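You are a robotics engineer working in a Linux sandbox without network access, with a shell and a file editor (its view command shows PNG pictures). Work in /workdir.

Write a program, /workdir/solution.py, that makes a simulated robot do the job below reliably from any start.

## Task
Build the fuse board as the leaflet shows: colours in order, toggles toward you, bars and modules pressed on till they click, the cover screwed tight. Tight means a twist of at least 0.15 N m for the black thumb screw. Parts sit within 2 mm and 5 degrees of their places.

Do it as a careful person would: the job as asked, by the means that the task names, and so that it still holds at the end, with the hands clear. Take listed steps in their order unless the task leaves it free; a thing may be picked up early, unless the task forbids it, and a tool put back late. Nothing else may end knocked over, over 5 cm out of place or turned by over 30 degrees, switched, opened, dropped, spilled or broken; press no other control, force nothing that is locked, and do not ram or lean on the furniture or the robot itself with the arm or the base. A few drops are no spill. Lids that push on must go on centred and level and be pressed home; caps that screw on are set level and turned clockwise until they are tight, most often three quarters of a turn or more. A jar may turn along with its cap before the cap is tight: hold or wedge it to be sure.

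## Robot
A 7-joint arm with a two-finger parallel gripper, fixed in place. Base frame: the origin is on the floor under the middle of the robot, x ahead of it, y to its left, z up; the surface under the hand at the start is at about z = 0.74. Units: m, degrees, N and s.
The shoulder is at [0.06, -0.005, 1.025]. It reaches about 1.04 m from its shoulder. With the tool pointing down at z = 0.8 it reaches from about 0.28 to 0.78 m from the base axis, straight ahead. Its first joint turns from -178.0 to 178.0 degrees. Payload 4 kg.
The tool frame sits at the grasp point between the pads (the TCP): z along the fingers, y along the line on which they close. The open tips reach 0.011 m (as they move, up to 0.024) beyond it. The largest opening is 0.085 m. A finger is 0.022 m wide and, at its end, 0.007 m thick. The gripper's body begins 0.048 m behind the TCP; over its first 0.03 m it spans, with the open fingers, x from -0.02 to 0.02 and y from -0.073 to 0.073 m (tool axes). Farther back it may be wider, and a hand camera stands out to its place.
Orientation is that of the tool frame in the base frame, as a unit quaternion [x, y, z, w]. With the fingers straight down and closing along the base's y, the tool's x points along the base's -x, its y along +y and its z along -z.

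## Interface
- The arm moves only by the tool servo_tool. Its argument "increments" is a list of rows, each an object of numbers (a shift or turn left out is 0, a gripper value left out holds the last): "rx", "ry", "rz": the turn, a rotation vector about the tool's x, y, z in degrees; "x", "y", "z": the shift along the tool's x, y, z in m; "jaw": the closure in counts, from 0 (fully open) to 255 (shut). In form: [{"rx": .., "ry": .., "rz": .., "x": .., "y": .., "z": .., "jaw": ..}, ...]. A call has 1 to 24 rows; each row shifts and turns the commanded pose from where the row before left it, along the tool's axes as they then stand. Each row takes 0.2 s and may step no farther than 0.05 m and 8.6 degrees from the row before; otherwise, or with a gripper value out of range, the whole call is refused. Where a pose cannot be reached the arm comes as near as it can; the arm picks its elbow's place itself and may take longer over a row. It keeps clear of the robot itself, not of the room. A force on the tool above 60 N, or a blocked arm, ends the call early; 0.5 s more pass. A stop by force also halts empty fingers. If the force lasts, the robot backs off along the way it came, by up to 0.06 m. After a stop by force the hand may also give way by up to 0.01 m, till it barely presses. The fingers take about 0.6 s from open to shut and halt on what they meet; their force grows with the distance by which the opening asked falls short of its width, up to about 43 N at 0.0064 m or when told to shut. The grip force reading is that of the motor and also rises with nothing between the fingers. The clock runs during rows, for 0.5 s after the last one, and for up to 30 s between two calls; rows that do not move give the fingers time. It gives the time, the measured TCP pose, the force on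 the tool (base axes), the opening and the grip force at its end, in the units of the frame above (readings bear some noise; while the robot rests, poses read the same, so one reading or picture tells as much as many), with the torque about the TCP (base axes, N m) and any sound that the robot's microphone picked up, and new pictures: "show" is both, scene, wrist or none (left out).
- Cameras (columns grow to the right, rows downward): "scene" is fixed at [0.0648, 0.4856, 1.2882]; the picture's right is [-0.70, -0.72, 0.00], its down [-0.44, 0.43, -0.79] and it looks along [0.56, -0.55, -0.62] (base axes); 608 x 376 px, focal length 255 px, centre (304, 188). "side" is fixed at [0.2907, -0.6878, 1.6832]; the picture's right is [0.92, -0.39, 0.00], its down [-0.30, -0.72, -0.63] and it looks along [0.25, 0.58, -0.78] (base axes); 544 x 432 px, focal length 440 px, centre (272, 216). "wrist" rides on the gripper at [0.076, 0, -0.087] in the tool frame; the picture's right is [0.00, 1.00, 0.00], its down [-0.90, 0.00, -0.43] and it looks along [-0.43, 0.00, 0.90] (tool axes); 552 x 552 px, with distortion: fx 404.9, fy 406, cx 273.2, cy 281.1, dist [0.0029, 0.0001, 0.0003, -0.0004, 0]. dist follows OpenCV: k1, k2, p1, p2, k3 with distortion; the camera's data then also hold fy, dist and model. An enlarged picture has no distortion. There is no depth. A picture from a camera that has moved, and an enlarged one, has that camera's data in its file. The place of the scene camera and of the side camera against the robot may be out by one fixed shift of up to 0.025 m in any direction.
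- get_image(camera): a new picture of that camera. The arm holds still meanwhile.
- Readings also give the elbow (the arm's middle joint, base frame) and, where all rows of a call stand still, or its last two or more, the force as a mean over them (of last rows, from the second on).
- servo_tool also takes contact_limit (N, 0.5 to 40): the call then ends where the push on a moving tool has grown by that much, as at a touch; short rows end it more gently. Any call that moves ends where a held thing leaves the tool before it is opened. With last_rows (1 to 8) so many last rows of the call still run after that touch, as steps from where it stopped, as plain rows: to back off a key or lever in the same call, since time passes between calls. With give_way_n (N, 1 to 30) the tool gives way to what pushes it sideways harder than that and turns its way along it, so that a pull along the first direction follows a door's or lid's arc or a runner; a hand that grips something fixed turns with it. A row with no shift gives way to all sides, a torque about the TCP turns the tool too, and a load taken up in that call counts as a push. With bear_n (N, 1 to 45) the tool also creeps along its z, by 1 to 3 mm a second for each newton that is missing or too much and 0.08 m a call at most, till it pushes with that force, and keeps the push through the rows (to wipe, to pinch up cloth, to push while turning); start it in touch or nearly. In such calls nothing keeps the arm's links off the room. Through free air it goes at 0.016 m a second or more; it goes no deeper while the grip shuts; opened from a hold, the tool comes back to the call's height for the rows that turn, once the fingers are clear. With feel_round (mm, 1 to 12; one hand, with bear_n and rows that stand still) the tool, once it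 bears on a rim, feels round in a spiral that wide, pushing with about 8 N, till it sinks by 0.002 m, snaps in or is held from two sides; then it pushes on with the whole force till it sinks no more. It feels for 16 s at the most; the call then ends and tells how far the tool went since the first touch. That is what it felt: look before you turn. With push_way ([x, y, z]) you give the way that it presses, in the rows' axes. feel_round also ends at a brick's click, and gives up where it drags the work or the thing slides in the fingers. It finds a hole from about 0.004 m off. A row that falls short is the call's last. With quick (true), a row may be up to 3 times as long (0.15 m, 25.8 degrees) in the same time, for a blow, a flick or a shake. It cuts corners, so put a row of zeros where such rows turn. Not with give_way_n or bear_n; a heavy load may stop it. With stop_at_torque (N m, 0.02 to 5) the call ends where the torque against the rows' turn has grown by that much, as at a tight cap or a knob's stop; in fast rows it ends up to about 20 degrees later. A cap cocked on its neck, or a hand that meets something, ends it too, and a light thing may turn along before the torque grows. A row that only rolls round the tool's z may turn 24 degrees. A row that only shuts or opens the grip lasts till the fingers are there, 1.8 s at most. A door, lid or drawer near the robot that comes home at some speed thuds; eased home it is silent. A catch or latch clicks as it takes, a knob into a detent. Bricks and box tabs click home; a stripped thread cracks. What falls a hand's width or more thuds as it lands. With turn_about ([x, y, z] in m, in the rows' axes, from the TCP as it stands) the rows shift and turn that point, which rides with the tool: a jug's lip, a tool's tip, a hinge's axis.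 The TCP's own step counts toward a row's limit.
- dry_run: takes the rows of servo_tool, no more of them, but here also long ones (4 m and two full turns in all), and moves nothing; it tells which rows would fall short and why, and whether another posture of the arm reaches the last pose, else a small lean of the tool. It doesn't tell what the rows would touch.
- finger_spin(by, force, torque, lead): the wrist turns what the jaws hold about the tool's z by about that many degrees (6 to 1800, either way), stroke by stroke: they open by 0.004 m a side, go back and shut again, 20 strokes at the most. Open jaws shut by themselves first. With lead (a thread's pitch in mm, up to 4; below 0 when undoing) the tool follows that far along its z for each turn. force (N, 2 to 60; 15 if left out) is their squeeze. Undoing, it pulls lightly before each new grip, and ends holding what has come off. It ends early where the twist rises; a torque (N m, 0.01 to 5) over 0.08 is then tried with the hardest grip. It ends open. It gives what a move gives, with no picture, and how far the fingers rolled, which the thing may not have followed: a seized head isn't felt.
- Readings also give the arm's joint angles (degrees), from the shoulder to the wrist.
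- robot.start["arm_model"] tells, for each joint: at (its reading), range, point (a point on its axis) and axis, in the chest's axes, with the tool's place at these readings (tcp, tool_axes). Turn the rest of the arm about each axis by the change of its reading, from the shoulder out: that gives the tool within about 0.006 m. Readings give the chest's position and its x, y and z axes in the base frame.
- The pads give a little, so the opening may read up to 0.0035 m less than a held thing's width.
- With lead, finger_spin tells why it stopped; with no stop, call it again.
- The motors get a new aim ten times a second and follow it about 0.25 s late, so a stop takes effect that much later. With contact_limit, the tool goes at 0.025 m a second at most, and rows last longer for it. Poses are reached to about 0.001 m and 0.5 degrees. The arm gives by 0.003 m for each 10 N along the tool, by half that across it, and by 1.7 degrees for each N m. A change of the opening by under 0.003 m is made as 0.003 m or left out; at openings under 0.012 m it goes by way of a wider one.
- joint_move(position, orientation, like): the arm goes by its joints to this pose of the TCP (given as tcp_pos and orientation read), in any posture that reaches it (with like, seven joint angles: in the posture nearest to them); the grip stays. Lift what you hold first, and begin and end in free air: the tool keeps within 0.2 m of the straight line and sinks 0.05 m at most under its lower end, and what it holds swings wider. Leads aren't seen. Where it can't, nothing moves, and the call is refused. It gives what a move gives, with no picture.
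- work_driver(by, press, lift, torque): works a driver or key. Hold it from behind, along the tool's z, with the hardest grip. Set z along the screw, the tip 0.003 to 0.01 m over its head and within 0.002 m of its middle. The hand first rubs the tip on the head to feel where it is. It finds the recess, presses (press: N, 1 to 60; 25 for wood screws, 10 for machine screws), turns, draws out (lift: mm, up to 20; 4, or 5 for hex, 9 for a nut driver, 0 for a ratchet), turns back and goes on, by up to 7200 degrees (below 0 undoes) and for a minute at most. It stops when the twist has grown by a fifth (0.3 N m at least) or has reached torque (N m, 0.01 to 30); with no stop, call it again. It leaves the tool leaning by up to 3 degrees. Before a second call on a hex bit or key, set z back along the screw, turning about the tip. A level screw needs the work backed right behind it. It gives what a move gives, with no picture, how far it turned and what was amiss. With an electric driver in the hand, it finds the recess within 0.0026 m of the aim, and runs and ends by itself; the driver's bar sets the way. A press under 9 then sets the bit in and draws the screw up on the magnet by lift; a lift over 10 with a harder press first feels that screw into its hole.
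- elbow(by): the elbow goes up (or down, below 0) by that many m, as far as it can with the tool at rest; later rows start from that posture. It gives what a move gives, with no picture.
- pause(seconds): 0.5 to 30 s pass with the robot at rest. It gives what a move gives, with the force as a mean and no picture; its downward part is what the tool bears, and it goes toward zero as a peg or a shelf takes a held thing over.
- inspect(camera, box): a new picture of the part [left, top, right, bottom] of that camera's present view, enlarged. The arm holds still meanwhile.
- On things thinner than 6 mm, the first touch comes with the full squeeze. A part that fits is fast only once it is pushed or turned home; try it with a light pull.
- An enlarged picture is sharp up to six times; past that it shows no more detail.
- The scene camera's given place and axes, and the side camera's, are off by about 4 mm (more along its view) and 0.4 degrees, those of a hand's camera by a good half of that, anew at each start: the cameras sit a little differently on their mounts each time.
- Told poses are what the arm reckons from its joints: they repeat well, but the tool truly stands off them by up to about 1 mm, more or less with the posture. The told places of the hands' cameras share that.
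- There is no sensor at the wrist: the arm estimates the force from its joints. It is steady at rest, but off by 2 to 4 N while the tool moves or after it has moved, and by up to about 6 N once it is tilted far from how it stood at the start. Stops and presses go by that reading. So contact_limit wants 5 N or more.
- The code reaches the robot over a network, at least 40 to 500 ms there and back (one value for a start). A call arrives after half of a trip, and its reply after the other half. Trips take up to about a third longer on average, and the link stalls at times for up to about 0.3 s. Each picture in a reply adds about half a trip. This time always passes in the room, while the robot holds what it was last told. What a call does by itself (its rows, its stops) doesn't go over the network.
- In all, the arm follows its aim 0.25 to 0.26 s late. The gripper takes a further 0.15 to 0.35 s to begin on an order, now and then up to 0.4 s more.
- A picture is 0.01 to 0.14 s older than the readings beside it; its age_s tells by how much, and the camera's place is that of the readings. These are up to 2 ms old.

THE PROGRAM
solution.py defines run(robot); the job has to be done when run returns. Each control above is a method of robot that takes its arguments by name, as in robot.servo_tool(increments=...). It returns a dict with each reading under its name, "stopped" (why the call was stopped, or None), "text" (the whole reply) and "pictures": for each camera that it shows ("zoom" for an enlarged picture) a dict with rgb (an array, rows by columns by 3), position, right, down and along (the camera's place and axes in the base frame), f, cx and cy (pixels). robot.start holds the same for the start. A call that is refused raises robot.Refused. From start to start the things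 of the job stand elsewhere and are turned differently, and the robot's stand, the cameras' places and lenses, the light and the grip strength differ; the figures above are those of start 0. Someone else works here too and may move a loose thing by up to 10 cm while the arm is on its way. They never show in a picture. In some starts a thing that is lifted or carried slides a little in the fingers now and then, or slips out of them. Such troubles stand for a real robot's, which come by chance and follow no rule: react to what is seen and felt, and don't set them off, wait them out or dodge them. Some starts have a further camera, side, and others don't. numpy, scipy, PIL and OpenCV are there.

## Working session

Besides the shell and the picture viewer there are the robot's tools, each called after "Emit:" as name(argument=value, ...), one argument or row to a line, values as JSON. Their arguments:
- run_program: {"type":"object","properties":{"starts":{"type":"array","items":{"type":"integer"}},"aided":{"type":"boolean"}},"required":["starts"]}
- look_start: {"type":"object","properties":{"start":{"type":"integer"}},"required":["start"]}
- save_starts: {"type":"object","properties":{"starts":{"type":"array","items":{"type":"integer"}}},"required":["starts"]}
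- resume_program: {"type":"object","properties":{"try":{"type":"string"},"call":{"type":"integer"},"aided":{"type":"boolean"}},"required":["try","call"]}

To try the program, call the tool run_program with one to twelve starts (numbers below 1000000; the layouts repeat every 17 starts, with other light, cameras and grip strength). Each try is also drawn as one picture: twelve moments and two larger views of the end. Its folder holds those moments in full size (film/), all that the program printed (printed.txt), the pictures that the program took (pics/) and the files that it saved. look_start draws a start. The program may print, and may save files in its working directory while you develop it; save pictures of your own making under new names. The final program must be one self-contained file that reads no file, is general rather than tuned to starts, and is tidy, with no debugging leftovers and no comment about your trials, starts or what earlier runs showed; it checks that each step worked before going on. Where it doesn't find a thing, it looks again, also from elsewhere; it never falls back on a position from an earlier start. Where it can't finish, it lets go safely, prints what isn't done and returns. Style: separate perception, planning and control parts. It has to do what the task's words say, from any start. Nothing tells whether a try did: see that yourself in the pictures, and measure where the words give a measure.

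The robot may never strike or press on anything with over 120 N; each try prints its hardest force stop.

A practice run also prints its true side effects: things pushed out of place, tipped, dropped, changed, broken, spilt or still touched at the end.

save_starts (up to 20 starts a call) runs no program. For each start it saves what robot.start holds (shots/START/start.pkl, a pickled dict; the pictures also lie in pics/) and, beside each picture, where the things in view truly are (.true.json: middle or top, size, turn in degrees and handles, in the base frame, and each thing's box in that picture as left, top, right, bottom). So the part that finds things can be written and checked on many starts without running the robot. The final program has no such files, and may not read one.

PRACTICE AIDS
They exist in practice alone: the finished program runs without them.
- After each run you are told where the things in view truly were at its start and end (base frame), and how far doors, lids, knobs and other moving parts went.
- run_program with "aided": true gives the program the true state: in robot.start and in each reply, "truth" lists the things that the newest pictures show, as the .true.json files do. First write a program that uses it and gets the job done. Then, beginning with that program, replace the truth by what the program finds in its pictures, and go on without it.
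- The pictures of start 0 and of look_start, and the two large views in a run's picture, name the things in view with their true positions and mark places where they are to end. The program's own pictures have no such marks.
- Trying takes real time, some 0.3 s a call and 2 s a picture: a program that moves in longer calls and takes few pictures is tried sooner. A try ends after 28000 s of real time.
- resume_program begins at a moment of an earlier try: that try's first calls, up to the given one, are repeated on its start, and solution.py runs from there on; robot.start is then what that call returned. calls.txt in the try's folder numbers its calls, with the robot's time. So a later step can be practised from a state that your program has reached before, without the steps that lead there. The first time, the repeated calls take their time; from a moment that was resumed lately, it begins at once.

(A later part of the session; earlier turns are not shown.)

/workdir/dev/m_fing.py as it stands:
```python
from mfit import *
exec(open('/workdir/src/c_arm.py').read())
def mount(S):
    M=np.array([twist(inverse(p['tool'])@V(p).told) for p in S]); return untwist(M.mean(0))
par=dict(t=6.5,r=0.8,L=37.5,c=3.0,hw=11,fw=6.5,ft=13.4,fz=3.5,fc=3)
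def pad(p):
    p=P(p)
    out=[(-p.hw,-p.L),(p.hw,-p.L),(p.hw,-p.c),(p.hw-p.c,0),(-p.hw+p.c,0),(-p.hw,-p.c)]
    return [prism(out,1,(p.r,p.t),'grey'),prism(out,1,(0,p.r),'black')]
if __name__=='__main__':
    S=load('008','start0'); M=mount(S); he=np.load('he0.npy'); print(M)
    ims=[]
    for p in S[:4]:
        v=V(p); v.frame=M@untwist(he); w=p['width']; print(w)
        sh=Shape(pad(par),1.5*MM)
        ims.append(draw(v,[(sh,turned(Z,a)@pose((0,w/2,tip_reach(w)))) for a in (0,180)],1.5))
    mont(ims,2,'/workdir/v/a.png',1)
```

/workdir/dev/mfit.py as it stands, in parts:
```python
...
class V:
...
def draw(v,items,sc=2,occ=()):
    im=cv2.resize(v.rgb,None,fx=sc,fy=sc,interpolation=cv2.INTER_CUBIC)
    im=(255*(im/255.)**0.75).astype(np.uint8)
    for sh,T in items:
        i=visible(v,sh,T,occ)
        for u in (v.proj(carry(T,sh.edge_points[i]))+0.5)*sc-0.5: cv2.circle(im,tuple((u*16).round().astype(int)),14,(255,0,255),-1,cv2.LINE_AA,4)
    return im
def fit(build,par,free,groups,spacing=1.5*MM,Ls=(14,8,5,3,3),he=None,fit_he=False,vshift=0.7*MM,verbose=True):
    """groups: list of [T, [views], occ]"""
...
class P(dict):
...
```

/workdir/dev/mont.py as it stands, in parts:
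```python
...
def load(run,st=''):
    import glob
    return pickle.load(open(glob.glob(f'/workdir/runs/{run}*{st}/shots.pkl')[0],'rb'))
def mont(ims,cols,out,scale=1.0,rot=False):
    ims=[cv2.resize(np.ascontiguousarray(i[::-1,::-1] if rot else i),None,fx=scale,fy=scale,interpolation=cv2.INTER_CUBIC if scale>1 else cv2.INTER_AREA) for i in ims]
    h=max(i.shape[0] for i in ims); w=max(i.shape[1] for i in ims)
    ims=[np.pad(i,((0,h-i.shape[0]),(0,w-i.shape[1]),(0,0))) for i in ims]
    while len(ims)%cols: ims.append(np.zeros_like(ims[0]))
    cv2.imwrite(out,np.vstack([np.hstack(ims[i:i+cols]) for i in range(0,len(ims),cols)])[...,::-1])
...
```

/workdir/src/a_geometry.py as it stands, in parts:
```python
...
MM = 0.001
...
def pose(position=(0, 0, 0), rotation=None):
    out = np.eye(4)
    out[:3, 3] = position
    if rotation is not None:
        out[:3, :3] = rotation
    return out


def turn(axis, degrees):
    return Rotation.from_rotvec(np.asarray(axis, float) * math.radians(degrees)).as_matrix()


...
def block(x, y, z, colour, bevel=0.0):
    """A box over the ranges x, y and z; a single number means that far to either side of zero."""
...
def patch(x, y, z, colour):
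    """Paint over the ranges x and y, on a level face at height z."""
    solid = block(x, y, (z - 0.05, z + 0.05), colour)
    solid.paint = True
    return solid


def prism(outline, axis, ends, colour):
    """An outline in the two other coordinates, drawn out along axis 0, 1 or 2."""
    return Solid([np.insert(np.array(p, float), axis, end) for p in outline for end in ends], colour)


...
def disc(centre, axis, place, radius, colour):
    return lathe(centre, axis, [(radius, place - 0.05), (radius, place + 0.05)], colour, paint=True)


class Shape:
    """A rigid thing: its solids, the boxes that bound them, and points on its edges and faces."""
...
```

```bash
cd /workdir && cat src/a_geometry.py src/c_arm.py
```

```text
import itertools
import math

import cv2
import numpy as np
from scipy import ndimage
from scipy.spatial import ConvexHull
from scipy.spatial.transform import Rotation

MM = 0.001
X, Y, Z = np.eye(3)
TABLE_Z = 0.74


# ======================================================================================
# Geometry: poses are 4 x 4 matrices, shapes are unions of convex solids
# ======================================================================================

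def pose(position=(0, 0, 0), rotation=None):
    out = np.eye(4)
    out[:3, 3] = position
    if rotation is not None:
        out[:3, :3] = rotation
    return out


def turn(axis, degrees):
    return Rotation.from_rotvec(np.asarray(axis, float) * math.radians(degrees)).as_matrix()


def turned(axis, degrees):
    return pose(rotation=turn(axis, degrees))


def shift_mm(x=0.0, y=0.0, z=0.0):
    return pose((x * MM, y * MM, z * MM))


def raised(frame, height):
    return pose((0, 0, height)) @ frame


def inverse(frame):
    return pose(-frame[:3, :3].T @ frame[:3, 3], frame[:3, :3].T)


def carry(frame, points):
    return np.asarray(points) @ frame[:3, :3].T + frame[:3, 3]


def rotvec(rotation):
    return Rotation.from_matrix(rotation).as_rotvec()


def twist(frame):
    """Shift and rotation vector of a pose, as six numbers."""
    return np.r_[frame[:3, 3], rotvec(frame[:3, :3])]


def untwist(six):
    return pose(six[:3], Rotation.from_rotvec(six[3:]).as_matrix())


def gap(a, b, point=(0, 0, 0)):
    """How far two poses of one body are apart: metres at a point of the body, and degrees."""
    return (float(np.linalg.norm(carry(a, point) - carry(b, point))),
            math.degrees(np.linalg.norm(rotvec(a[:3, :3].T @ b[:3, :3]))))


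def unit(vector):
    return vector / np.maximum(np.linalg.norm(vector, axis=-1, keepdims=True), 1e-12)


def heading(vector):
    return math.degrees(math.atan2(vector[1], vector[0]))


def angle_between(a, b):
    return math.degrees(math.acos(np.clip(unit(a) @ unit(b), -1, 1)))


def wrap(degrees):
    return (degrees + 180) % 360 - 180


class Solid:
    """A convex body of one colour, from its corners in mm. Paint is a solid too thin to touch."""

    def __init__(self, corners_mm, colour, paint=False):
        self.corners = np.array(corners_mm, float) * MM
        self.colour, self.paint = colour, paint
        hull = ConvexHull(self.corners)
        keys = np.round(hull.equations * (1e4, 1e4, 1e4, 1e6)) + 0.0
        _, first, face = np.unique(keys, axis=0, return_index=True, return_inverse=True)
        face = face.ravel()
        self.planes = hull.equations[first]
        self.triangles = [(corner, face[k]) for k, corner in enumerate(hull.simplices)]
        self.edges = [(*np.delete(hull.simplices[k], j), face[k], face[other])
                      for k in range(len(face)) for j, other in enumerate(hull.neighbors[k])
                      if face[k] < face[other]]
        self.low, self.high = self.corners.min(0), self.corners.max(0)

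    def holds(self, points):
        return (points @ self.planes[:, :3].T + self.planes[:, 3]).max(-1) < 0


def block(x, y, z, colour, bevel=0.0):
    """A box over the ranges x, y and z; a single number means that far to either side of zero."""
    ranges = np.array([(-r, r) if np.isscalar(r) else r for r in (x, y, z)], float)
    middle, half = ranges.mean(1), abs(ranges[:, 1] - ranges[:, 0]) / 2
    signs = np.array(list(itertools.product((-1, 1), repeat=3)))
    insets = (1 - np.eye(3)) * bevel if bevel else np.zeros((1, 3))
    return Solid([middle + sign * (half - inset) for sign in signs for inset in insets], colour)


def patch(x, y, z, colour):
    """Paint over the ranges x and y, on a level face at height z."""
    solid = block(x, y, (z - 0.05, z + 0.05), colour)
    solid.paint = True
    return solid


def prism(outline, axis, ends, colour):
    """An outline in the two other coordinates, drawn out along axis 0, 1 or 2."""
    return Solid([np.insert(np.array(p, float), axis, end) for p in outline for end in ends], colour)


def lathe(centre, axis, profile, colour, sides=16, paint=False):
    """A body of revolution from (radius, place along the axis) pairs."""
    ring = [(math.cos(a), math.sin(a)) for a in np.arange(sides) * 2 * math.pi / sides]
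    return Solid([np.insert(np.add(centre, np.multiply(radius, spoke)), axis, place)
                  for radius, place in profile for spoke in ring], colour, paint)


def disc(centre, axis, place, radius, colour):
    return lathe(centre, axis, [(radius, place - 0.05), (radius, place + 0.05)], colour, paint=True)


class Shape:
    """A rigid thing: its solids, the boxes that bound them, and points on its edges and faces."""

    def __init__(self, solids, spacing=2 * MM):
        self.solids, self.spacing = solids, spacing
        self.bodies = [s for s in solids if not s.paint]
        self.corners = np.vstack([s.corners for s in self.bodies])
        self.middle = (self.corners.min(0) + self.corners.max(0)) / 2
        self.radius = np.linalg.norm(self.corners - self.middle, axis=1).max()
        self.boxes = Boxes(np.array([(s.low + s.high) / 2 for s in self.bodies]),
                           np.tile(np.eye(3), (len(self.bodies), 1, 1)),
                           np.array([(s.high - s.low) / 2 for s in self.bodies]))
        self._sample_edges()

    def holds(self, points):
        inside = np.zeros(points.shape[:-1], bool)
        for solid in self.bodies:
            near = ((points > solid.low) & (points < solid.high)).all(-1)
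            inside[near] |= solid.holds(points[near])
        return inside

    def _sample_edges(self):
        """Keeps the edges that show on the union: not buried ones, nor seams in a flat face."""
        rows = []
        for index, solid in enumerate(self.solids):
            for i, j, f, g in solid.edges:
                a, b = solid.corners[i], solid.corners[j]
                length = np.linalg.norm(b - a)
                if length < 0.7 * MM:
                    continue
                count = max(1, round(length / (self.spacing / 2 if solid.paint else self.spacing)))
                for t in (np.arange(count) + 0.5) / count:
                    rows.append((*(a + t * (b - a)), *((b - a) / length), *solid.planes[f, :3],
                                 *solid.planes[g, :3], index, i, j, t))
        rows = np.array(rows)
        points, along, first = rows[:, :3], rows[:, 3:6], rows[:, 6:9]
        angles = (np.arange(16) + 0.5) * math.pi / 8
        ring = (np.cos(angles)[:, None] * first[:, None]
                + np.sin(angles)[:, None] * np.cross(along, first)[:, None])
        buried = self.holds(points[:, None] + 0.2 * MM * ring).sum(1)
        paint = np.array([s.paint for s in self.solids])[rows[:, 12].astype(int)]
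        rows = rows[np.where(paint, ~self.holds(points) & (buried < 14), (buried != 8) & (buried < 14))]
        self.edge_points, self.edge_along = rows[:, :3], rows[:, 3:6]
        self.edge_normals = rows[:, 6:12].reshape(-1, 2, 3)
        self.edge_owner = rows[:, 12].astype(int)
        self.edge_source = rows[:, 13:]
        self.edge_sharp = (self.edge_normals[:, 0] * self.edge_normals[:, 1]).sum(1) < 0.6

    def hides(self, eye, points):
        """Which points this shape hides from the eye (all in the shape's frame)."""
        hidden = np.zeros(len(points), bool)
        rays = points - eye
        reach = 1 - 0.3 * MM / np.linalg.norm(rays, axis=1)
        for solid, crossed in zip(self.bodies, self.boxes.crossed(eye, rays, reach).T):
            if crossed.any():
                hidden[crossed] |= ray_hits(solid.planes, eye, rays[crossed], reach[crossed])
        return hidden


def ray_hits(planes, eye, rays, reach):
    """Whether rays from the eye pass through a convex body before the fraction `reach` of them."""
    rate = rays @ planes[:, :3].T
    rate = np.where(abs(rate) < 1e-12, 1e-12, rate)
    cut = -(planes[:, :3] @ eye + planes[:, 3] + 0.02 * MM) / rate
    enter = np.where(rate < 0, cut, 0).max(1)
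    leave = np.where(rate > 0, cut, np.inf).min(1)
    return (enter < leave) & (enter < reach)


class Boxes:
    """A set of oriented boxes: centres, axes (as columns) and half sizes."""

    def __init__(self, centres, axes, halves):
        self.centres, self.axes, self.halves = centres, axes, halves

    def __len__(self):
        return len(self.centres)

    def __getitem__(self, chosen):
        return Boxes(self.centres[chosen], self.axes[chosen], self.halves[chosen])

    def __add__(self, other):
        return Boxes(*(np.concatenate([getattr(self, field), getattr(other, field)])
                       for field in ("centres", "axes", "halves")))

    @staticmethod
    def none():
        return Boxes(np.zeros((0, 3)), np.zeros((0, 3, 3)), np.zeros((0, 3)))

    def at(self, frame):
        return Boxes(carry(frame, self.centres), frame[:3, :3] @ self.axes, self.halves)

    def grown(self, margin):
        return Boxes(self.centres, self.axes, self.halves + margin)

    def extents(self):
        return (abs(self.axes) @ self.halves[..., None])[..., 0]

    def crossed(self, eye, rays, reach):
        """For each ray and box, whether the ray enters the box before the fraction `reach` of it."""
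        start = np.einsum("bi,bij->bj", eye - self.centres, self.axes)
        rate = (rays @ self.axes.transpose(1, 0, 2).reshape(3, -1)).reshape(len(rays), -1, 3)
        rate = np.where(abs(rate) < 1e-12, 1e-12, rate)
        middle, span = -start / rate, self.halves / abs(rate)
        enter, leave = (middle - span).max(2), (middle + span).min(2)
        return (enter < leave) & (leave > 0) & (enter < reach[:, None])

    def clearance(self, frames, others, most=0.02):
        """For each frame, the least gap (up to `most`) between these boxes there and the others."""
        frames = np.asarray(frames).reshape(-1, 4, 4)
        least = np.full(len(frames), most)
        if not len(others) or not len(self) or not len(frames):
            return least
        centres = np.einsum("fij,bj->fbi", frames[:, :3, :3], self.centres) + frames[:, None, :3, 3]
        axes = frames[:, None, :3, :3] @ self.axes
        extents = (abs(axes) @ self.halves[..., None])[..., 0] + most
        spans = others.extents()
        close = ((others.centres + spans > (centres - extents).min((0, 1)))
                 & (others.centres - spans < (centres + extents).max((0, 1)))).all(1)
        others, spans = others[close], spans[close]
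        near = np.ones((len(frames), len(self), len(others)), bool)
        for k in range(3):
            near &= abs(centres[..., k, None] - others.centres[:, k]) < extents[..., k, None] + spans[:, k]
        f, b, o = np.nonzero(near)
        np.minimum.at(least, f, box_gaps(centres[f, b], axes[f, b], self.halves[b],
                                         others.centres[o], others.axes[o], others.halves[o]))
        return least


def box_gaps(centre_a, axes_a, half_a, centre_b, axes_b, half_b):
    """The widest gap between pairs of boxes along their separating axes; negative if they overlap."""
    rotation = axes_a.transpose(0, 2, 1) @ axes_b
    size = abs(rotation)
    offset = np.einsum("nij,ni->nj", axes_a, centre_b - centre_a)
    widest = np.maximum(
        (abs(offset) - half_a - np.einsum("nij,nj->ni", size, half_b)).max(1, initial=-1),
        (abs(np.einsum("nij,ni->nj", rotation, offset)) - half_b
         - np.einsum("nij,ni->nj", size, half_a)).max(1, initial=-1))
    for i, j in itertools.product(range(3), repeat=2):
        i1, i2, j1, j2 = (i + 1) % 3, (i + 2) % 3, (j + 1) % 3, (j + 2) % 3
        length = np.sqrt(np.maximum(1 - rotation[:, i, j] ** 2, 1e-9))
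        apart = (abs(offset[:, i2] * rotation[:, i1, j] - offset[:, i1] * rotation[:, i2, j])
                 - half_a[:, i1] * size[:, i2, j] - half_a[:, i2] * size[:, i1, j]
                 - half_b[:, j1] * size[:, i, j2] - half_b[:, j2] * size[:, i, j1])
        widest = np.maximum(widest, np.where(length > 0.02, apart / length, -1))
    return widest


# ======================================================================================
# The robot's own body: gripper outline and arm kinematics
# ======================================================================================

FULL_OPENING = 85.3 * MM
PAD_HALF_WIDTH = 11 * MM
PAD_LENGTH = 37.5 * MM


def tip_reach(opening):
    """How far the finger tips stand out beyond the TCP at this opening."""
    return math.sqrt((57.5 * MM) ** 2 - (opening / 2 - 5.7 * MM) ** 2) - 33.1 * MM


def finger_boxes(opening):
    """Both fingers with their links, in the tool frame."""
    face, tip = opening / 2 / MM, tip_reach(opening) / MM
    rows = []
    for side in (-1, 1):
        rows += [((0, side * (face + 4), tip - 19), 0, (11, 4, 19)),
                 ((0, side * (face + 10.5), tip - 22), 0, (7.5, 3, 19)),
                 ((0, side * (face + 16.6), tip - 29), side * 20.5, (9, 6, 24)),
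                 ((0, side * (face + 16), tip - 49), 0, (17, 16, 10)),
                 ((0, side * (face + 77) / 2, (tip - 150) / 2), 0, (20, (71 - face) / 2, (tip + 38) / 2))]
    return boxes_from(rows)


def boxes_from(rows):
    return Boxes(np.array([r[0] for r in rows], float) * MM, np.array([turn(X, r[1]) for r in rows]),
                 np.array([r[2] for r in rows], float) * MM)


PALM_BOXES = boxes_from([((0, 0, -74), 0, (20, 45, 26)),
                         ((0, 0, -120), 0, (39, 40, 24)),
                         ((-45, 0, -103), 0, (11, 18, 20)),
                         ((80, 0, -97), 0, (20, 22, 20)),
                         ((50, 0, -115), 0, (16, 12, 12)),
                         ((55, 0, -150), 0, (23, 46, 14)),
                         ((0, 0, -205), 0, (46, 46, 62)),
                         ((0, 0, -310), 0, (62, 62, 52))])


def hand_boxes(opening):
    return finger_boxes(opening) + PALM_BOXES


class Arm:
    """Closed-form kinematics of the arm, near enough to judge reach and to choose a posture."""

    SWIVELS = np.radians(np.arange(-60, 61, 10))

    def __init__(self, start):
        model = start["arm_model"]
        points = np.array(model["point"]) + start["chest position"]
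        self.shoulder = points[1]
        self.upper = np.linalg.norm(points[3] - points[1])
        self.fore = np.linalg.norm(points[5] - points[3])
        self.hand = np.linalg.norm(np.array(model["tcp"]) - model["point"][5])
        self.limits = np.array(model["range"])
        chain = np.eye(3)
        for angle, axis in zip(model["at"], (Z, Y, -Z, Y, -Z, Y, -Z)):
            chain = chain @ turn(axis, angle)
        self.flange = chain.T @ np.array(model["tool_axes"]).T

    def postures(self, frames):
        """For each tool pose, the best joint angles and their strain; the strain is inf out of reach."""
        frames = np.asarray(frames).reshape(-1, 4, 4)
        wrist = frames[:, :3, 3] - self.hand * frames[:, :3, 2] - self.shoulder
        span = np.linalg.norm(wrist, axis=1)
        spare = self.upper + self.fore - span
        line = unit(wrist)
        across = unit(np.cross(Z, line))
        along = np.minimum((self.upper ** 2 - self.fore ** 2 + span ** 2) / (2 * span), self.upper)
        out = np.sqrt(self.upper ** 2 - along ** 2)
        elbow = (along[:, None] * line)[:, None] + out[:, None, None] * (
            np.cos(self.SWIVELS)[:, None] * np.cross(line, across)[:, None]
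            + np.sin(self.SWIVELS)[:, None] * across[:, None])
        q1, q2, first = self._swing(unit(elbow))
        q3, q4, second = self._swing(np.einsum("fsji,fsj->fsi", first, unit(wrist[:, None] - elbow)))
        rest = (first @ second).swapaxes(-1, -2) @ (frames[:, None, :3, :3] @ self.flange.T)
        q5, q6, third = self._swing(rest[..., 2])
        roll = third.swapaxes(-1, -2) @ rest
        q7 = np.arctan2(roll[..., 1, 0], roll[..., 0, 0])
        joints = np.degrees(np.stack([q1, q2, -q3, q4, -q5, q6, -q7], -1))
        flipped = wrap(joints * (1, 1, 1, 1, 1, -1, 1) + (0, 0, 0, 0, 180, 0, 180))
        joints = np.concatenate([joints, flipped], 1)
        room = np.minimum(joints - self.limits[:, 0], self.limits[:, 1] - joints)
        strain = ((np.maximum(1 - room / (30, 20, 30, 15, 35, 15, 45), 0) ** 2).sum(-1) * 2
                  + np.tile(self.SWIVELS ** 2, 2) * 0.6 + (joints[..., 5] < 0) * 0.4
                  + (np.maximum(1 - abs(joints[..., 5]) / 15, 0)) * 0.5
                  + (np.maximum(1 - spare / 0.04, 0) ** 2)[:, None])
        strain[(room < (6, 6, 6, 3, 10, 4, 10)).any(-1) | (spare < 0.006)[:, None]] = np.inf
        best = strain.argmin(1)
        rows = np.arange(len(frames))
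        return joints[rows, best], strain[rows, best]

    def strain(self, frames):
        return self.postures(frames)[1]

    @staticmethod
    def _swing(direction):
        """The turns about z and then y that take z onto the direction, and their rotation."""
        about_z = np.arctan2(direction[..., 1], direction[..., 0])
        about_y = np.arccos(np.clip(direction[..., 2], -1, 1))
        side = np.stack([-np.sin(about_z), np.cos(about_z), 0 * about_z], -1)
        return about_z, about_y, np.stack([np.cross(side, direction), side, direction], -1)
```

```bash
cd /workdir && cat dev/base2.py dev/mont.py dev/mfit.py dev/m_fing2.py
```

```text
import pickle,time
DOWN=np.diag([-1.,1,-1])
class Dev:
    def __init__(s,robot):
        s.robot=robot; s.r=robot.start; s.shots=[]; s.arm=Arm(robot.start); s.aim=s.T
        p=robot.start['pictures']['wrist']; s.mount=inverse(s.T)@pose(p['position'],np.c_[p['right'],p['down'],p['along']]); s.cam=p
    @property
    def T(s): return pose(s.r['tcp_pos'],Rotation.from_quat(s.r['orientation']).as_matrix())
    def jm(s,T):
        q,c=s.arm.postures(T)
        try: s.r=s.robot.joint_move(position=T[:3,3].tolist(),orientation=Rotation.from_matrix(T[:3,:3]).as_quat().tolist(),like=q[0].tolist())
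        except s.robot.Refused as e: print('REFUSED',e,q,c); return False
        s.aim=T.copy(); print('jm',s.r['time'],np.round(q[0]),s.r['joint angles'],round(c[0],2),np.round(gap(T,s.T),4),s.r['stopped']); return True
    def move(s,T,step=0.04,astep=8,jaw=None,still=0,**kw):
        d=twist(inverse(s.aim)@T); n=int(max(1,np.ceil(np.linalg.norm(d[:3])/step),np.ceil(np.degrees(np.linalg.norm(d[3:]))/astep)))
        rows=[]
        for i in range(n):
            v=untwist(d*i/n)[:3,:3].T@d[:3]/n; w=np.degrees(d[3:])/n
            rows.append(dict(zip(('x','y','z','rx','ry','rz'),map(float,np.r_[v,w]))))
            if jaw is not None: rows[-1]['jaw']=jaw
        rows+=[{}]*still
        for i in range(0,len(rows),24):
            s.r=s.robot.servo_tool(increments=rows[i:i+24],**kw)
            if s.r['stopped']: break
        s.aim=s.T if s.r['stopped'] else T.copy()
        s.pr('mv',T)
    def pr(s,tag,T=None):
        r=s.r; print(tag,r['time'],np.round(s.T[:3,3]*1000,1),'' if T is None else np.round((s.T-T)[:3,3]*1000,1),'F',r['wrist_force'],'M',r['moment'],'w',r['gripper_width'],r['grip_force'],r['stopped'] or '',{k:v for k,v in r.items() if k not in KN})
    def jaw(s,j):
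        s.r=s.robot.servo_tool(increments=[{'jaw':j}]); s.pr('jaw')
    def look(s,target,dist,az,el,rolls=(0,90,-90,180,45,-45,135,-135)):
        C=[]
        for roll in rolls:
            R=turn(Z,az)@turn(Y,-el)@np.c_[Y,X,-Z]@turn(Z,roll)
            C.append(pose(np.array(target)-dist*R[:,2],R)@inverse(s.mount))
        c=s.arm.strain(C)+np.array([max(0,0.87-T[2,3])*100 for T in C])
        if c.min()>6: print('cannot',target,az,el); return False
        T=C[int(c.argmin())]
        if min(T[2,3],s.T[2,3])<0.93 and np.linalg.norm(T[:3,3]-s.T[:3,3])>0.01:
            if s.T[2,3]<0.93: s.move(raised(s.aim,0.93-s.T[2,3]))
            if not s.jm(raised(T,max(0,0.93-T[2,3]))): return False
            s.move(T); return True
        return s.jm(T)
    def zoom(s,name,target=None,mag=2,c=None):
        if c is None:
            if target is None: c=(276,276)
            else: q=carry(inverse(s.T@s.mount),target); c=(s.cam['cx']+s.cam['f']*q[0]/q[2],s.cam['cy']+s.cam['f']*q[1]/q[2])
        h=276/mag; cx=min(max(c[0],h),552-h); cy=min(max(c[1],h),552-h)
        r=s.robot.inspect(camera='wrist',box=[int(cx-h),int(cy-h),int(cx+h),int(cy+h)])
        pic=r['pictures']['zoom']; pic.update(tool=s.T,name=name,width=s.r['gripper_width']); s.shots.append(pic); return pic
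    def save(s): pickle.dump(s.shots,open('shots.pkl','wb'))
KN={'stopped','text','time','tcp_pos','orientation','wrist_force','moment','gripper_width','grip_force','joint angles','elbow','chest position','chest axes','pictures',"joints allow a turn about the tool's z of",'truth'}
import pickle,sys,cv2,numpy as np
def load(run,st=''):
    import glob
    return pickle.load(open(glob.glob(f'/workdir/runs/{run}*{st}/shots.pkl')[0],'rb'))
def mont(ims,cols,out,scale=1.0,rot=False):
    ims=[cv2.resize(np.ascontiguousarray(i[::-1,::-1] if rot else i),None,fx=scale,fy=scale,interpolation=cv2.INTER_CUBIC if scale>1 else cv2.INTER_AREA) for i in ims]
    h=max(i.shape[0] for i in ims); w=max(i.shape[1] for i in ims)
    ims=[np.pad(i,((0,h-i.shape[0]),(0,w-i.shape[1]),(0,0))) for i in ims]
    while len(ims)%cols: ims.append(np.zeros_like(ims[0]))
    cv2.imwrite(out,np.vstack([np.hstack(ims[i:i+cols]) for i in range(0,len(ims),cols)])[...,::-1])
if __name__=='__main__':
    S=load(sys.argv[1]); idx=eval(sys.argv[2]); 
    mont([S[i]['rgb'] for i in idx],int(sys.argv[3]),'/workdir/v/a.png',float(sys.argv[4]) if len(sys.argv)>4 else 1,len(sys.argv)>5)
import sys; sys.path.insert(0,'/workdir/dev')
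exec(open('/workdir/src/a_geometry.py').read())
from mont import load,mont
from scipy.optimize import least_squares
np.set_printoptions(precision=2,suppress=True,linewidth=160)
class V:
    def __init__(s,p):
        s.rgb=p['rgb']; s.img=cv2.GaussianBlur(p['rgb'].astype(np.float32),(0,0),0.7)
        r,d,a=p['right'],p['down'],p['along']; U,_,W=np.linalg.svd(np.c_[r,d,a])
        s.told=pose(p['position'],U@W); s.f=np.array([p['f'],p.get('fy',p['f'])]); s.c=np.array([p['cx'],p['cy']])-0.5
        s.frame=s.told.copy(); s.p=p
    def proj(s,P,frame=None):
        q=carry(inverse(s.frame if frame is None else frame),P); return q[:,:2]/q[:,2:]*s.f+s.c
def visible(v,sh,T,occ=()):
    eye=carry(inverse(T),v.frame[:3,3]); P=sh.edge_points
    fac=np.einsum('nki,ni->nk',sh.edge_normals,unit(eye-P))
    ok=np.where(sh.edge_sharp,fac.max(1)>0.05,(fac[:,0]*fac[:,1]<0))
    uv=v.proj(carry(T,P)); ok&=((uv>8)&(uv<543)).all(1)
    i=np.nonzero(ok)[0]; i=i[~sh.hides(eye,P[i])]
    for s2,T2 in occ:
        i=i[~s2.hides(carry(inverse(T2),v.frame[:3,3]),carry(inverse(T2)@T,P[i]))]
    return i
def measure(v,sh,T,i,L):
    uv=v.proj(carry(T,sh.edge_points[i])); t=v.proj(carry(T,sh.edge_points[i]+1e-4*sh.edge_along[i]))-uv; t=unit(t); n=t[:,::-1]*[1,-1]
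    s=np.arange(-L-2,L+3.)
    prof=0
    for k in (-2,-1,0,1,2):
        m=(uv[:,None]+k*t[:,None]+s[None,:,None]*n[:,None]).astype(np.float32)
        prof=prof+cv2.remap(v.img,m[...,0],m[...,1],cv2.INTER_LINEAR,borderMode=cv2.BORDER_REPLICATE)/5
    g=np.linalg.norm(prof[:,2:]-prof[:,:-2],axis=2)/2
    a,b,c=g[:,:-2],g[:,1:-1],g[:,2:]
    pk=(b>a)&(b>=c)&(b>2.5)
    pos=s[2:-2]+np.where(pk,0.5*(a-c)/np.minimum(a-2*b+c,-1e-6),0)
    w=np.where(pk,b/(b+10)*np.exp(-0.5*(pos/(0.7*L))**2),0); k=w.argmax(1); r=np.arange(len(k))
    return uv+n*pos[r,k][:,None],n,np.where(w[r,k]>0,b[r,k]/(b[r,k]+6),0)
def draw(v,items,sc=2,occ=()):
    im=cv2.resize(v.rgb,None,fx=sc,fy=sc,interpolation=cv2.INTER_CUBIC)
    im=(255*(im/255.)**0.75).astype(np.uint8)
    for sh,T in items:
        i=visible(v,sh,T,occ)
        for u in (v.proj(carry(T,sh.edge_points[i]))+0.5)*sc-0.5: cv2.circle(im,tuple((u*16).round().astype(int)),14,(255,0,255),-1,cv2.LINE_AA,4)
    return im
def fit(build,par,free,groups,spacing=1.5*MM,Ls=(14,8,5,3,3),he=None,fit_he=False,vshift=0.7*MM,verbose=True):
    """groups: list of [T, [views], occ]"""
    par=dict(par); he=np.zeros(6) if he is None else he.copy()
    allv=[]
    for g in groups:
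        for v in g[1]:
            if v not in allv: allv.append(v)
    vs=np.zeros((len(allv),6))
    def fr(v,he,vs): return untwist(vs[allv.index(v)]*[1,1,1,0,0,0])@v.told@untwist(he)@untwist(vs[allv.index(v)]*[0,0,0,1,1,1])
    for L in Ls:
        sol=build(par); sh=Shape(sol,spacing)
        def pts(sol):
            C=[s.corners for s in sol]; off=np.cumsum([0]+[len(c) for c in C]); C=np.vstack(C)
            i=off[sh.edge_owner]+sh.edge_source[:,0].astype(int); j=off[sh.edge_owner]+sh.edge_source[:,1].astype(int)
            return C[i]+(C[j]-C[i])*sh.edge_source[:,2:]
        P0=pts(sol); fr_=free if L<=8 else []
        D=np.array([(pts(build({**par,k:par[k]+0.01}))-P0)/0.01 for k in fr_]).reshape(len(fr_),len(P0),3)
        M=[]
        for gi,g in enumerate(groups):
            for v in g[1]:
                v.frame=fr(v,he,vs); i=visible(v,sh,g[0],g[2] if len(g)>2 else ())
                if len(i): M.append((gi,v,i)+measure(v,sh,g[0],i,L))
        nf,ng=len(fr_),len(groups)
        def un(x): return x[:nf],x[nf:nf+6*ng].reshape(-1,6)*[MM,MM,MM,.01,.01,.01],he+x[nf+6*ng:nf+6*ng+6]*[MM,MM,MM,.01,.01,.01]*fit_he,vs+x[nf+6*ng+6:].reshape(-1,6)*[MM,MM,MM,.01,.01,.01]
        def res(x,pri=True):
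            dp,dT,h,w=un(x); P=P0+np.tensordot(dp,D,1); out=[]
            for gi,v,i,q,n,wt in M: out.append(((v.proj(carry(groups[gi][0]@untwist(dT[gi]),P[i]),fr(v,h,w))-q)*n).sum(1)*wt)
            return np.concatenate(out)
        def pri(x):
            dp,dT,h,w=un(x); return 3*np.r_[dp*0.3,h[:3]/0.003,h[3:]/0.005,(w[:,:3]/vshift).ravel(),(w[:,3:]/0.001).ravel(),dT.ravel()]
        x=np.zeros(nf+6*ng+6+6*len(allv)); I=np.eye(len(x))*1e-3
        r0=res(x); J=np.array([(res(e)-r0)/1e-3 for e in I]).T; p0=pri(x); Jp=np.array([(pri(e)-p0)/1e-3 for e in I]).T
        for it in range(15):
            r=r0+J@x; w=1/(1+(r/max(0.6,L/6))**2)**2
            x=-np.linalg.solve(J.T@(J*w[:,None])+Jp.T@Jp+1e-6*np.eye(len(x)),J.T@(w*r0)+Jp.T@p0)
        r=res(x); dp,dT,he,vs=un(x)
        for k,d in zip(fr_,dp): par[k]+=d
        for g,d in zip(groups,dT): g[0]=g[0]@untwist(d)
    for v in allv: v.frame=fr(v,he,vs)
    if verbose:
        print('med res',np.median(abs(r[r!=0])).round(2),'n',len(r),'he',he[:3]*1000,np.degrees(he[3:]),'vs',abs(vs[:,:3]).max(0)*1000)
        print({k:round(float(par[k]),2) for k in free})
        for g in groups: print(' pose',g[0][:3,3]*1000,Rotation.from_matrix(g[0][:3,:3]).as_euler('ZYX',degrees=True))
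    return par,he
class P(dict):
    __getattr__=dict.__getitem__
from m_fing import *
par=dict(t=6.6,r=1.6,L=37.5,c=3.0,hw=11,f=0,z=0,x=0)
def pads(w):
    def b(p):
        p=P(p); t=tip_reach(w)/MM+p.z; y=w/2/MM
        out=[(p.x-p.hw,t-p.L),(p.x+p.hw,t-p.L),(p.x+p.hw,t-p.c),(p.x+p.hw-p.c,t),(p.x-p.hw+p.c,t),(p.x-p.hw,t-p.c)]
        return [prism(out,1,(s*(y+p.f),s*(y+p.t)),'grey') for s in (-1,1)]+[Solid([(p.x+p.hw+e,s*(y+yy),zz) for e in(-.05,.05) for yy in (p.r,p.t) for zz in (t-p.L,t-p.c)],'grey',True) for s in (-1,1)]
    return b
if __name__=='__main__':
  for st in ('start0','start4','start15'):
    S=load('008',st); M=mount(S); he=np.load('he0.npy')
    for p in S[:3]:
        v=V(p); v.told=M; w=p['width']
        g=[[np.eye(4),[v]]]
        q,h=fit(pads(w),par,['t','r','c','f'],g,1*MM,he=he if st=='start0' else None,vshift=1e-6,Ls=(30,20,12,8,5,3,3) if st!='start0' else (8,5,3,3),verbose=False)
        C=inverse(g[0][0])@v.frame; d=twist(inverse(M)@C)
        print(st,w,{k:round(float(q[k]),2) for k in ['t','r','c','f']},'he',d[:3]*1000,np.degrees(d[3:]),'padpose',twist(g[0][0])[:3]*1000)
```

View /workdir/start0/pics/000_side.png

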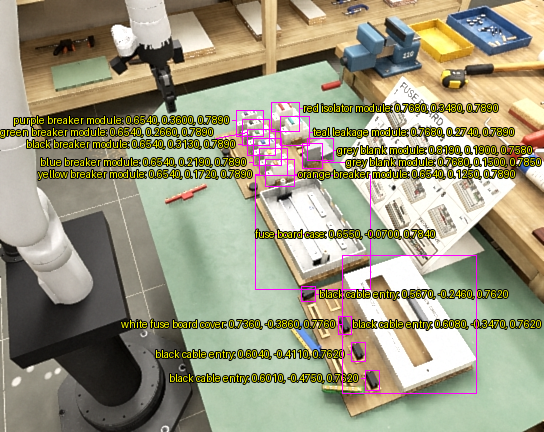

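```bash
cd /workdir && cat dev/m_case.py dev/m_fing.py dev/e1.py dev/tri.py | head -120; python dev/mont.py 008_start0 "[30,31,32,24,25,26]" 3 0.9
```

```text
from mfit import *
par=dict(bx=146,by=96,bz=20,fz=23.5,ox=137.5,oy=84,oy2=87,iy2=84,ix=134.5,iy=81,wz=54.5,nz=32.5,nw=11.1,n1=30.3,n2=90.5,bc=56.9,bl=44.4,bw=7,byy=51.3,bz2=33,hx=32.5,hr=3.2,ry=-21,rw=17.5,ri=12.7,rz=31,s0=110,s1=116,sw=22.4,sz=46,px=122,pr=5.7,pz=88,pi=4,ph=2.6,lx=56.9,ly=35,lw=5.5,pitch=18.3,t0=-63.5,t1=-76.5,bo=0)
def build(p):
    p=P(p); S=[block(p.bx,(p.bo-p.by,p.bo+p.by),(0,p.bz),'wood',1.0),block(p.ox,(-p.oy,p.oy2),(p.bz,p.fz),'white'),block(p.ox,(-p.oy,-p.iy),(p.fz,p.wz),'white'),block(p.ix,(p.iy2,p.oy2),(p.fz,p.nz),'white')]
    xs=[-p.ix,-p.n2-p.nw,-p.n2+p.nw,-p.n1-p.nw,-p.n1+p.nw,p.n1-p.nw,p.n1+p.nw,p.n2-p.nw,p.n2+p.nw,p.ix]
    for k in range(5): S.append(block(xs[2*k:2*k+2],(p.iy2,p.oy2),(p.nz,p.wz),'white'))
    for s in (-1,1):
        S+=[block((s*p.ix,s*p.ox),(-p.iy,p.oy2),(p.fz,p.wz),'white'),block((s*p.bc-p.bl,s*p.bc+p.bl),(p.byy-p.bw,p.byy+p.bw),(p.fz,p.bz2),'white')]
        S+=[disc((s*p.bc+k*p.hx,p.byy),2,p.bz2,p.hr,'black') for k in (-1,1)]
        S+=[block(p.s0,(p.ry+s*p.ri,p.ry+s*p.rw),(p.rz-1,p.rz),'white'),prism([(s*p.s0,p.fz),(s*p.s1,p.fz),(s*p.s1,p.sz-2),(s*(p.s1-2),p.sz),(s*(p.s0+2),p.sz),(s*p.s0,p.sz-2)],1,(p.ry-p.sw,p.ry+p.sw),'black')]
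        S+=[lathe((s*p.px,p.ry),2,[(p.pr,p.fz),(p.pr,p.pz)],'white',24),disc((s*p.px,p.ry),2,p.pz,p.pi,'wood'),disc((s*p.px,p.ry),2,p.pz+.05,p.ph,'black')]
        S.append(patch((s*p.lx-p.lw,s*p.lx+p.lw),(p.ly-p.lw,p.ly+p.lw),p.fz,'blue'))
    for k in (-6,-4,-2,-1,0,1,2,3,4,5,6): S.append(patch((k*p.pitch-.35,k*p.pitch+.35),(p.t1,p.t0),p.fz,'black'))
    return S
if __name__=='__main__':
    S=load('008','start0'); vs=[V(p) for p in S if p['name'].startswith('case')]
    g=[[pose((0.655,-0.07,0.74),turn(Z,-90)),vs]]
    he=np.array([0.0036,0,0,0,0,0])
    par,he=fit(build,par,[],g,2.5*MM,he=he,fit_he=True,vshift=0.4*MM,Ls=(14,10,8,5))
    S=load('004'); vs+=[V(S[i]) for i in (14,15,16,17,18,19,21,22,23,24,25,26)]
    par,he=fit(build,par,list(par),g,2.5*MM,he=he,fit_he=True,vshift=0.4*MM,Ls=(8,8,5,3,3))
    np.save('he0.npy',he)
    sh=Shape(build(par),2.5*MM)
    mont([draw(vs[k],[(sh,g[0][0])],1) for k in (1,2,4,7,8,12)],3,'/workdir/v/a.png',1)
from mfit import *
exec(open('/workdir/src/c_arm.py').read())
def mount(S):
    M=np.array([twist(inverse(p['tool'])@V(p).told) for p in S]); return untwist(M.mean(0))
par=dict(t=6.5,r=0.8,L=37.5,c=3.0,hw=11,fw=6.5,ft=13.4,fz=3.5,fc=3)
def pad(p):
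    p=P(p)
    out=[(-p.hw,-p.L),(p.hw,-p.L),(p.hw,-p.c),(p.hw-p.c,0),(-p.hw+p.c,0),(-p.hw,-p.c)]
    return [prism(out,1,(p.r,p.t),'grey'),prism(out,1,(0,p.r),'black')]
if __name__=='__main__':
    S=load('008','start0'); M=mount(S); he=np.load('he0.npy'); print(M)
    ims=[]
    for p in S[:4]:
        v=V(p); v.frame=M@untwist(he); w=p['width']; print(w)
        sh=Shape(pad(par),1.5*MM)
        ims.append(draw(v,[(sh,turned(Z,a)@pose((0,w/2,tip_reach(w)))) for a in (0,180)],1.5))
    mont(ims,2,'/workdir/v/a.png',1)
def run(robot):
    d=Dev(robot)
    print(d.mount.round(4), d.cam['f'],d.cam['cx'],d.cam['cy'],d.cam['dist'])
    def views(name,T,vs,mag,dist=0.28):
        for az,el in vs:
            if d.look(T,dist,az,el): d.zoom(name,T,mag=mag)
    d.jm(pose((0.40,-0.1,0.93),turn(Z,90)@DOWN))
    for j,m in ((0,1.3),(120,2),(200,3),(255,3)):
        d.jaw(j); d.zoom('fing',c=(273,400),mag=m)
    d.jaw(0)
    s0=abs(robot.start['tcp_pos'][0]-0.3985)<0.002; s4=abs(robot.start['tcp_pos'][0]-0.5018)<0.002
    if s0:
        views('case',[0.655,-0.07,0.77],[(0,0),(0,35),(60,30),(-60,30),(90,45),(-90,45),(0,55)],1.3,0.3)
        for y in (-0.08,0.08): views('case2',[0.655,-0.07+y,0.77],[(0,10),(70,40),(-70,40)],1.5,0.22)
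        views('cover',[0.736,-0.386,0.78],[(-25,25),(0,45),(-80,45),(-45,55)],1.3,0.3)
        views('coverh',[0.76,-0.386,0.79],[(-25,25),(10,50),(-70,50)],2.5,0.28)
        views('tray1',[0.68,0.24,0.76],[(20,10),(0,40),(70,40)],1.3,0.33)
        views('tray2',[0.58,-0.39,0.76],[(-30,10),(0,40),(-70,40)],1.3,0.3)
        views('purple',[0.654,0.36,0.79],[(20,10),(-40,55),(60,50)],2.5,0.26)
    elif s4:
        views('iso',[0.794,0.347,0.763],[(20,20),(-20,45),(70,45),(20,50)],2.5,0.28)
        views('blank',[0.702,0.105,0.758],[(0,5),(-60,45),(70,45)],3,0.26)
        views('purple',[0.604,0.36,0.79],[(20,5),(-50,55),(-90,40),(90,40)],2.5,0.26)
        views('teal',[0.718,0.274,0.79],[(20,10),(-40,45),(70,45)],2.5,0.26)
    else:
        for t in robot.start['truth']:
            if 'entry' in t['name'] and t['tilt']: print(t); views('entry',t['centre'],[(0,10),(-80,50),(30,50),(-20,55)],5,0.25)
    d.save()
import sys; sys.path.insert(0,'/workdir/dev')
from mont import load
import numpy as np
np.set_printoptions(precision=1,suppress=True)
def ray(p,u,v):
    d=p['along']+p['right']*(u-p['cx'])/p['f']+p['down']*(v-p['cy'])/p.get('fy',p['f']); return p['position'],d/np.linalg.norm(d)
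def mk(S,idx,cols,sc):
    T=round(552*sc)
    def r(X,Y):
        c,rw=int(X//T),int(Y//T); return ray(S[idx[rw*cols+c]],551-(X-c*T)/sc,551-(Y-rw*T)/sc)
    def tri(*pts):
        A=np.zeros((3,3));b=np.zeros(3); R=[r(*q) for q in pts]
        for o,d in R: M=np.eye(3)-np.outer(d,d);A+=M;b+=M@o
        x=np.linalg.solve(A,b); return x,max(np.linalg.norm(np.cross(x-o,d)) for o,d in R)*1000
    def pl(q,z):
        o,d=r(*q); return o+d*(z-o[2])/d[2]
    return tri,pl
if __name__=='__main__':
    tri,pl=mk(load('004'),[19,17,15,18,16,14,26,24,22,25,23,21],3,0.9)
    def loc(x): return np.array([-(x[1]+0.07),x[0]-0.655,x[2]-0.74])*1000
    F=dict(h1=[(250,212),(247,1219)],h2=[(657,213),(662,1219)],h3=[(854,211),(845,1219)],h4=[(1258,212),(1263,1219)],
     bRL=[(203,187),(206,1205)],bFL=[(201,240),(199,1239)],bFLb=[(208,249),(205,1265)],bFR=[(707,241),(709,1239)],
     wallRL=[(32,49),(77,1079)],wallRR=[(1474,44),(1435,1078)],n1L=[(183,47),(208,1078)],n1R=[(276,46),(289,1078)],n1b=[(206,92),(219,1151)],n2L=[(582,48),(601,1078)],n2R=[(674,47),(683,1078)],n3L=[(834,46),(824,1078)],
     Ntl=[(363,263),(348,1274)],Nbr=[(407,306),(390,1302)],Etl=[(1101,265),(1121,1274)],Ebr=[(1147,308),(1167,1302)],
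     screw1=[(299,642),(315,1641)],screw2=[(755,639),(758,1637)],railRL=[(178,567),(201,1576)],railFL=[(168,721),(170,1683)],railRR=[(1333,561),(1311,1571)],
     stopFb=[(174,742),(173,1722)],stopRt=[(148,538),(187,1513)],stopFt=[(131,741),(136,1650)],floorRL=[(86,102),(108,1177)],wallF=[(745,941),(745,1776)],boardF=[(745,982),(745,1934)])
    for k,v in F.items(): x,e=tri(*v); print(k,loc(x),round(e,1))
    for q in [(168,834),(164,893),(326,832),(758,829),(758,889),(1348,828)]: print('tick',loc(pl(q,0.7595)))
    print('post',loc(pl((12,620),.828)),loc(pl((38,620),.828)))
    S=load('005'); tri,pl=mk(S,list(range(12)),3,0.9)
    print('comb')
    for k,v in dict(e1=[(219,89),(862,163),(1087,222)],e2=[(234,89),(869,170),(1089,210)],e3=[(279,409),(603,311),(1415,257)],tab1=[(284,198),(802,236),(1215,207)],tab2=[(295,272),(741,268),(1290,214)],t1=[(198,116),(830,166),(1097,246)],t7=[(233,388),(609,281),(1388,290)]).items():
        x,e=tri(*v); print(k,x*1000,round(e,1))
    print('screw')
    for k,v in dict(top=[(300,702),(801,622)],nest=[(102,803),(601,753)],nest2=[(224,803),(728,753)],nestb=[(112,829),(605,829)],tray=[(362,950),(872,905)],trayb=[(360,962),(869,953)]).items():
        x,e=tri(*v); print(k,x*1000,round(e,1))
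    print('module')
    def loc(x): return np.array([-(x[1]-0.125),x[0]-0.654,x[2]-0.75])*1000
    for k,v in dict(sFL=[(722,1367),(1117,1284),(229,1806)],sFR=[(782,1367),(1154,1315),(292,1806)],noseb=[(781,1304),(1207,1284),(291,1767)],noseR=[(781,1129),(1325,1138),(290,1616)],togF=[(777,1238),(1214,1174),(284,1643)],togT=[(777,1224),(1224,1164),(284,1633)],togb=[(777,1256),(1215,1190),(283,1667)],togR=[(776,1208),(1243,1170)],noseF=[(784,1274),(1197,1203),(293,1677)],slot=[(751,1338),(1158,1285),(260,1787)],stripe=[(780,1157),(1296,1149)],stripe2=[(780,1133),(1318,1137)],sRR=[(778,1114),(1369,1188)],bot=[(778,1390),(1174,1399),(289,1911)],nestF=[(800,1305),(1243,1353),(311,1829)],nestR=[(798,1213),(1327,1298),(306,1770)]).items():
        x,e=tri(*v); print(k,loc(x),round(e,1))
```

View /workdir/v/a.png

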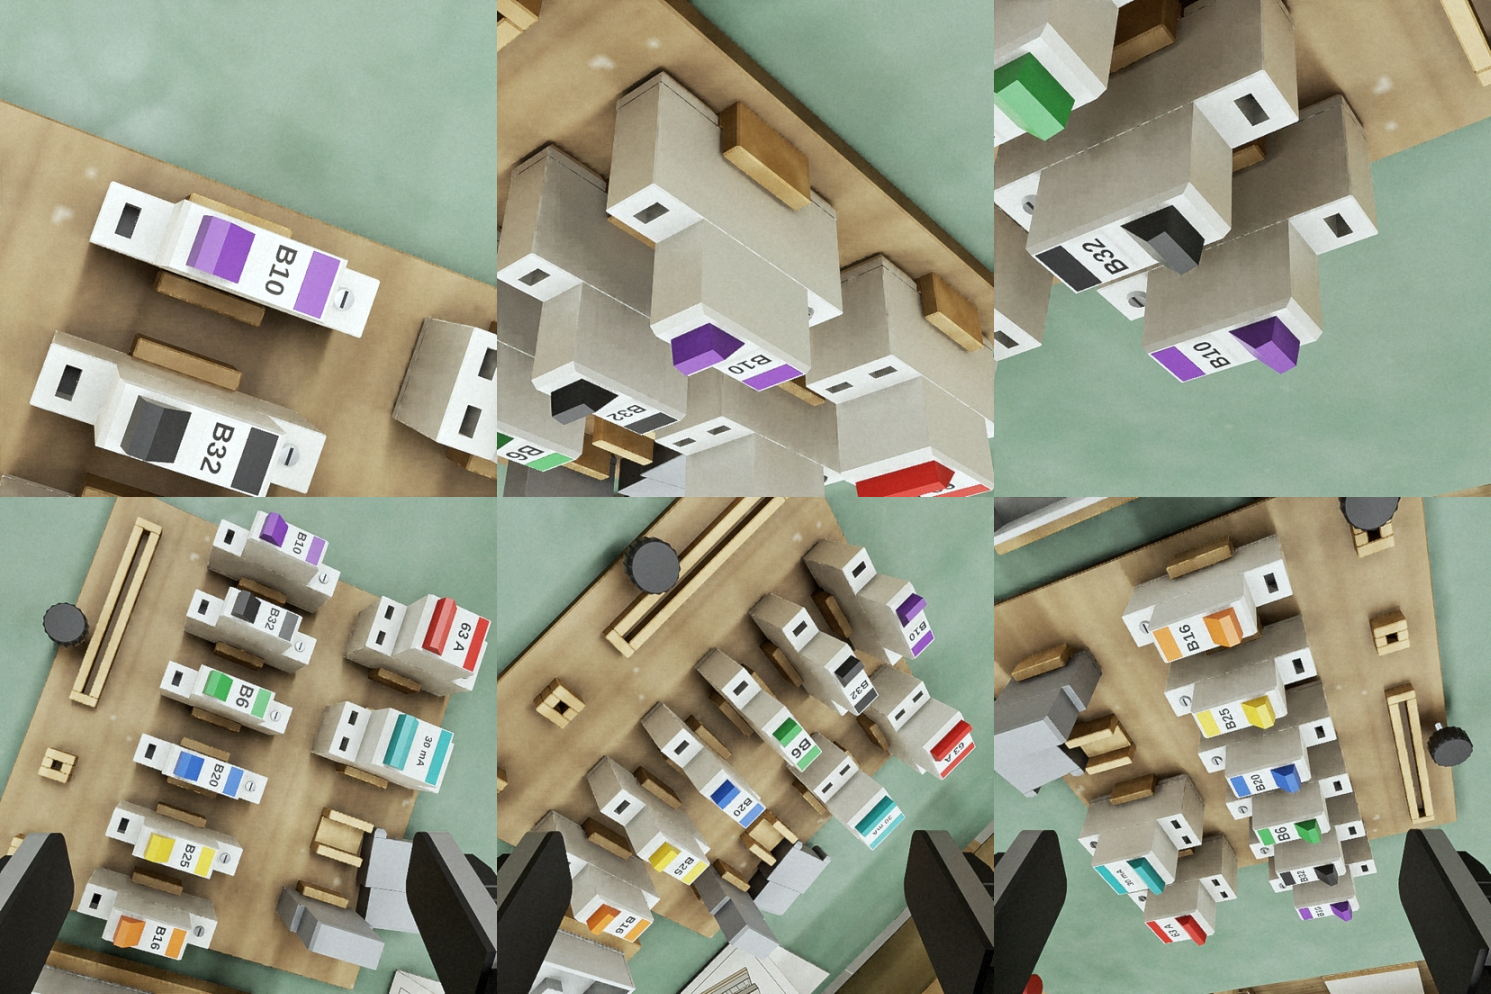

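```bash
cd /workdir/dev && cat > m_mod.py <<'EOF'
from mfit import *
HE4=np.r_[0.75*MM,0.4*MM,3.75*MM,0,0,0]
par=dict(w=8.9,L=41,sz=43,n=22.5,nz=70,c=2,g=17.7,gz=5,t0=-16,t1=-4,t2=-16,t3=-12,tz=78,tz2=78,tw=7,s0=12,s1=20,sw=8,sy=-32,sl=2.2,sx=4.5,cy=32,cr=3.5,fz=5,W=17.9,TW=16,SW=17,px=9)
def build(p,poles=1):
    p=P(p); w=p.w if poles==1 else p.W; tw=p.tw if poles==1 else p.TW; sw=p.sw if poles==1 else p.SW
    S=[block(w,p.L,(p.gz,p.sz),'white'),block(w,(-p.L,-p.g),(0,p.gz),'white'),block(w,(p.g,p.L),(0,p.gz),'white'),
       prism([(-p.n,p.sz),(p.n,p.sz),(p.n,p.nz-p.c),(p.n-p.c,p.nz),(-p.n+p.c,p.nz),(-p.n,p.nz-p.c)],0,(-w,w),'white'),
       prism([(p.t0,p.nz),(p.t1,p.nz),(p.t3,p.tz),(p.t2,p.tz2)],0,(-tw,tw),'purple'),patch(sw,(p.s0,p.s1),p.nz,'purple')]
    for x in ([0] if poles==1 else [-p.px,p.px]):
        S+=[patch((x-p.sx,x+p.sx),(p.sy-p.sl,p.sy+p.sl),p.sz,'black'),disc((x,p.cy),2,p.sz+.5,p.cr,'grey')]
    return S
if __name__=='__main__':
    he=np.load('he0.npy')
    S=load('008','start0'); vs=[V(p) for p in S if p['name']=='purple']
    S5=load('005'); vo=[V(S5[i]) for i in (7,8,9)]
    g=[[pose((0.654,0.36,0.75),turn(Z,-90)),vs],[pose((0.654,0.125,0.75),turn(Z,-90)),vo]]
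    par.update(t0=-15,t1=-2,t2=-16,t3=-11,tz=78,tz2=76)
    fr=[k for k in par if k not in('W','TW','SW','px','fz')]
    par,_=fit(build,par,fr,g,1.2*MM,he=he,vshift=0.3*MM,Ls=(12,8,8,8,5,3,3))
    sh=Shape(build(par),1.5*MM)
    mont([draw(v,[(sh,gg[0])],1) for gg in g for v in gg[1]],3,'/workdir/v/a.png',1)
EOF
python m_mod.py
```

```text
med res 0.18 n 3498 he [ 2.22 -2.47  3.03] [-0.01  0.03  0.05] vs [0.14 0.14 0.08]
{'w': 8.77, 'L': 40.97, 'sz': 41.87, 'n': 22.43, 'nz': 70.04, 'c': 1.64, 'g': 17.59, 'gz': 7.55, 't0': -16.99, 't1': -3.03, 't2': -15.55, 't3': -10.98, 'tz': 77.96, 'tz2': 76.97, 'tw': 6.61, 's0': 12.44, 's1': 19.97, 'sw': 7.83, 'sy': -32.85, 'sl': 2.31, 'sx': 4.5, 'cy': 32.56, 'cr': 3.09}
 pose [654.68 358.66 749.67] [-90.03  -0.09  -0.13]
 pose [653.88 123.56 749.27] [-89.97  -0.03  -0.25]
```

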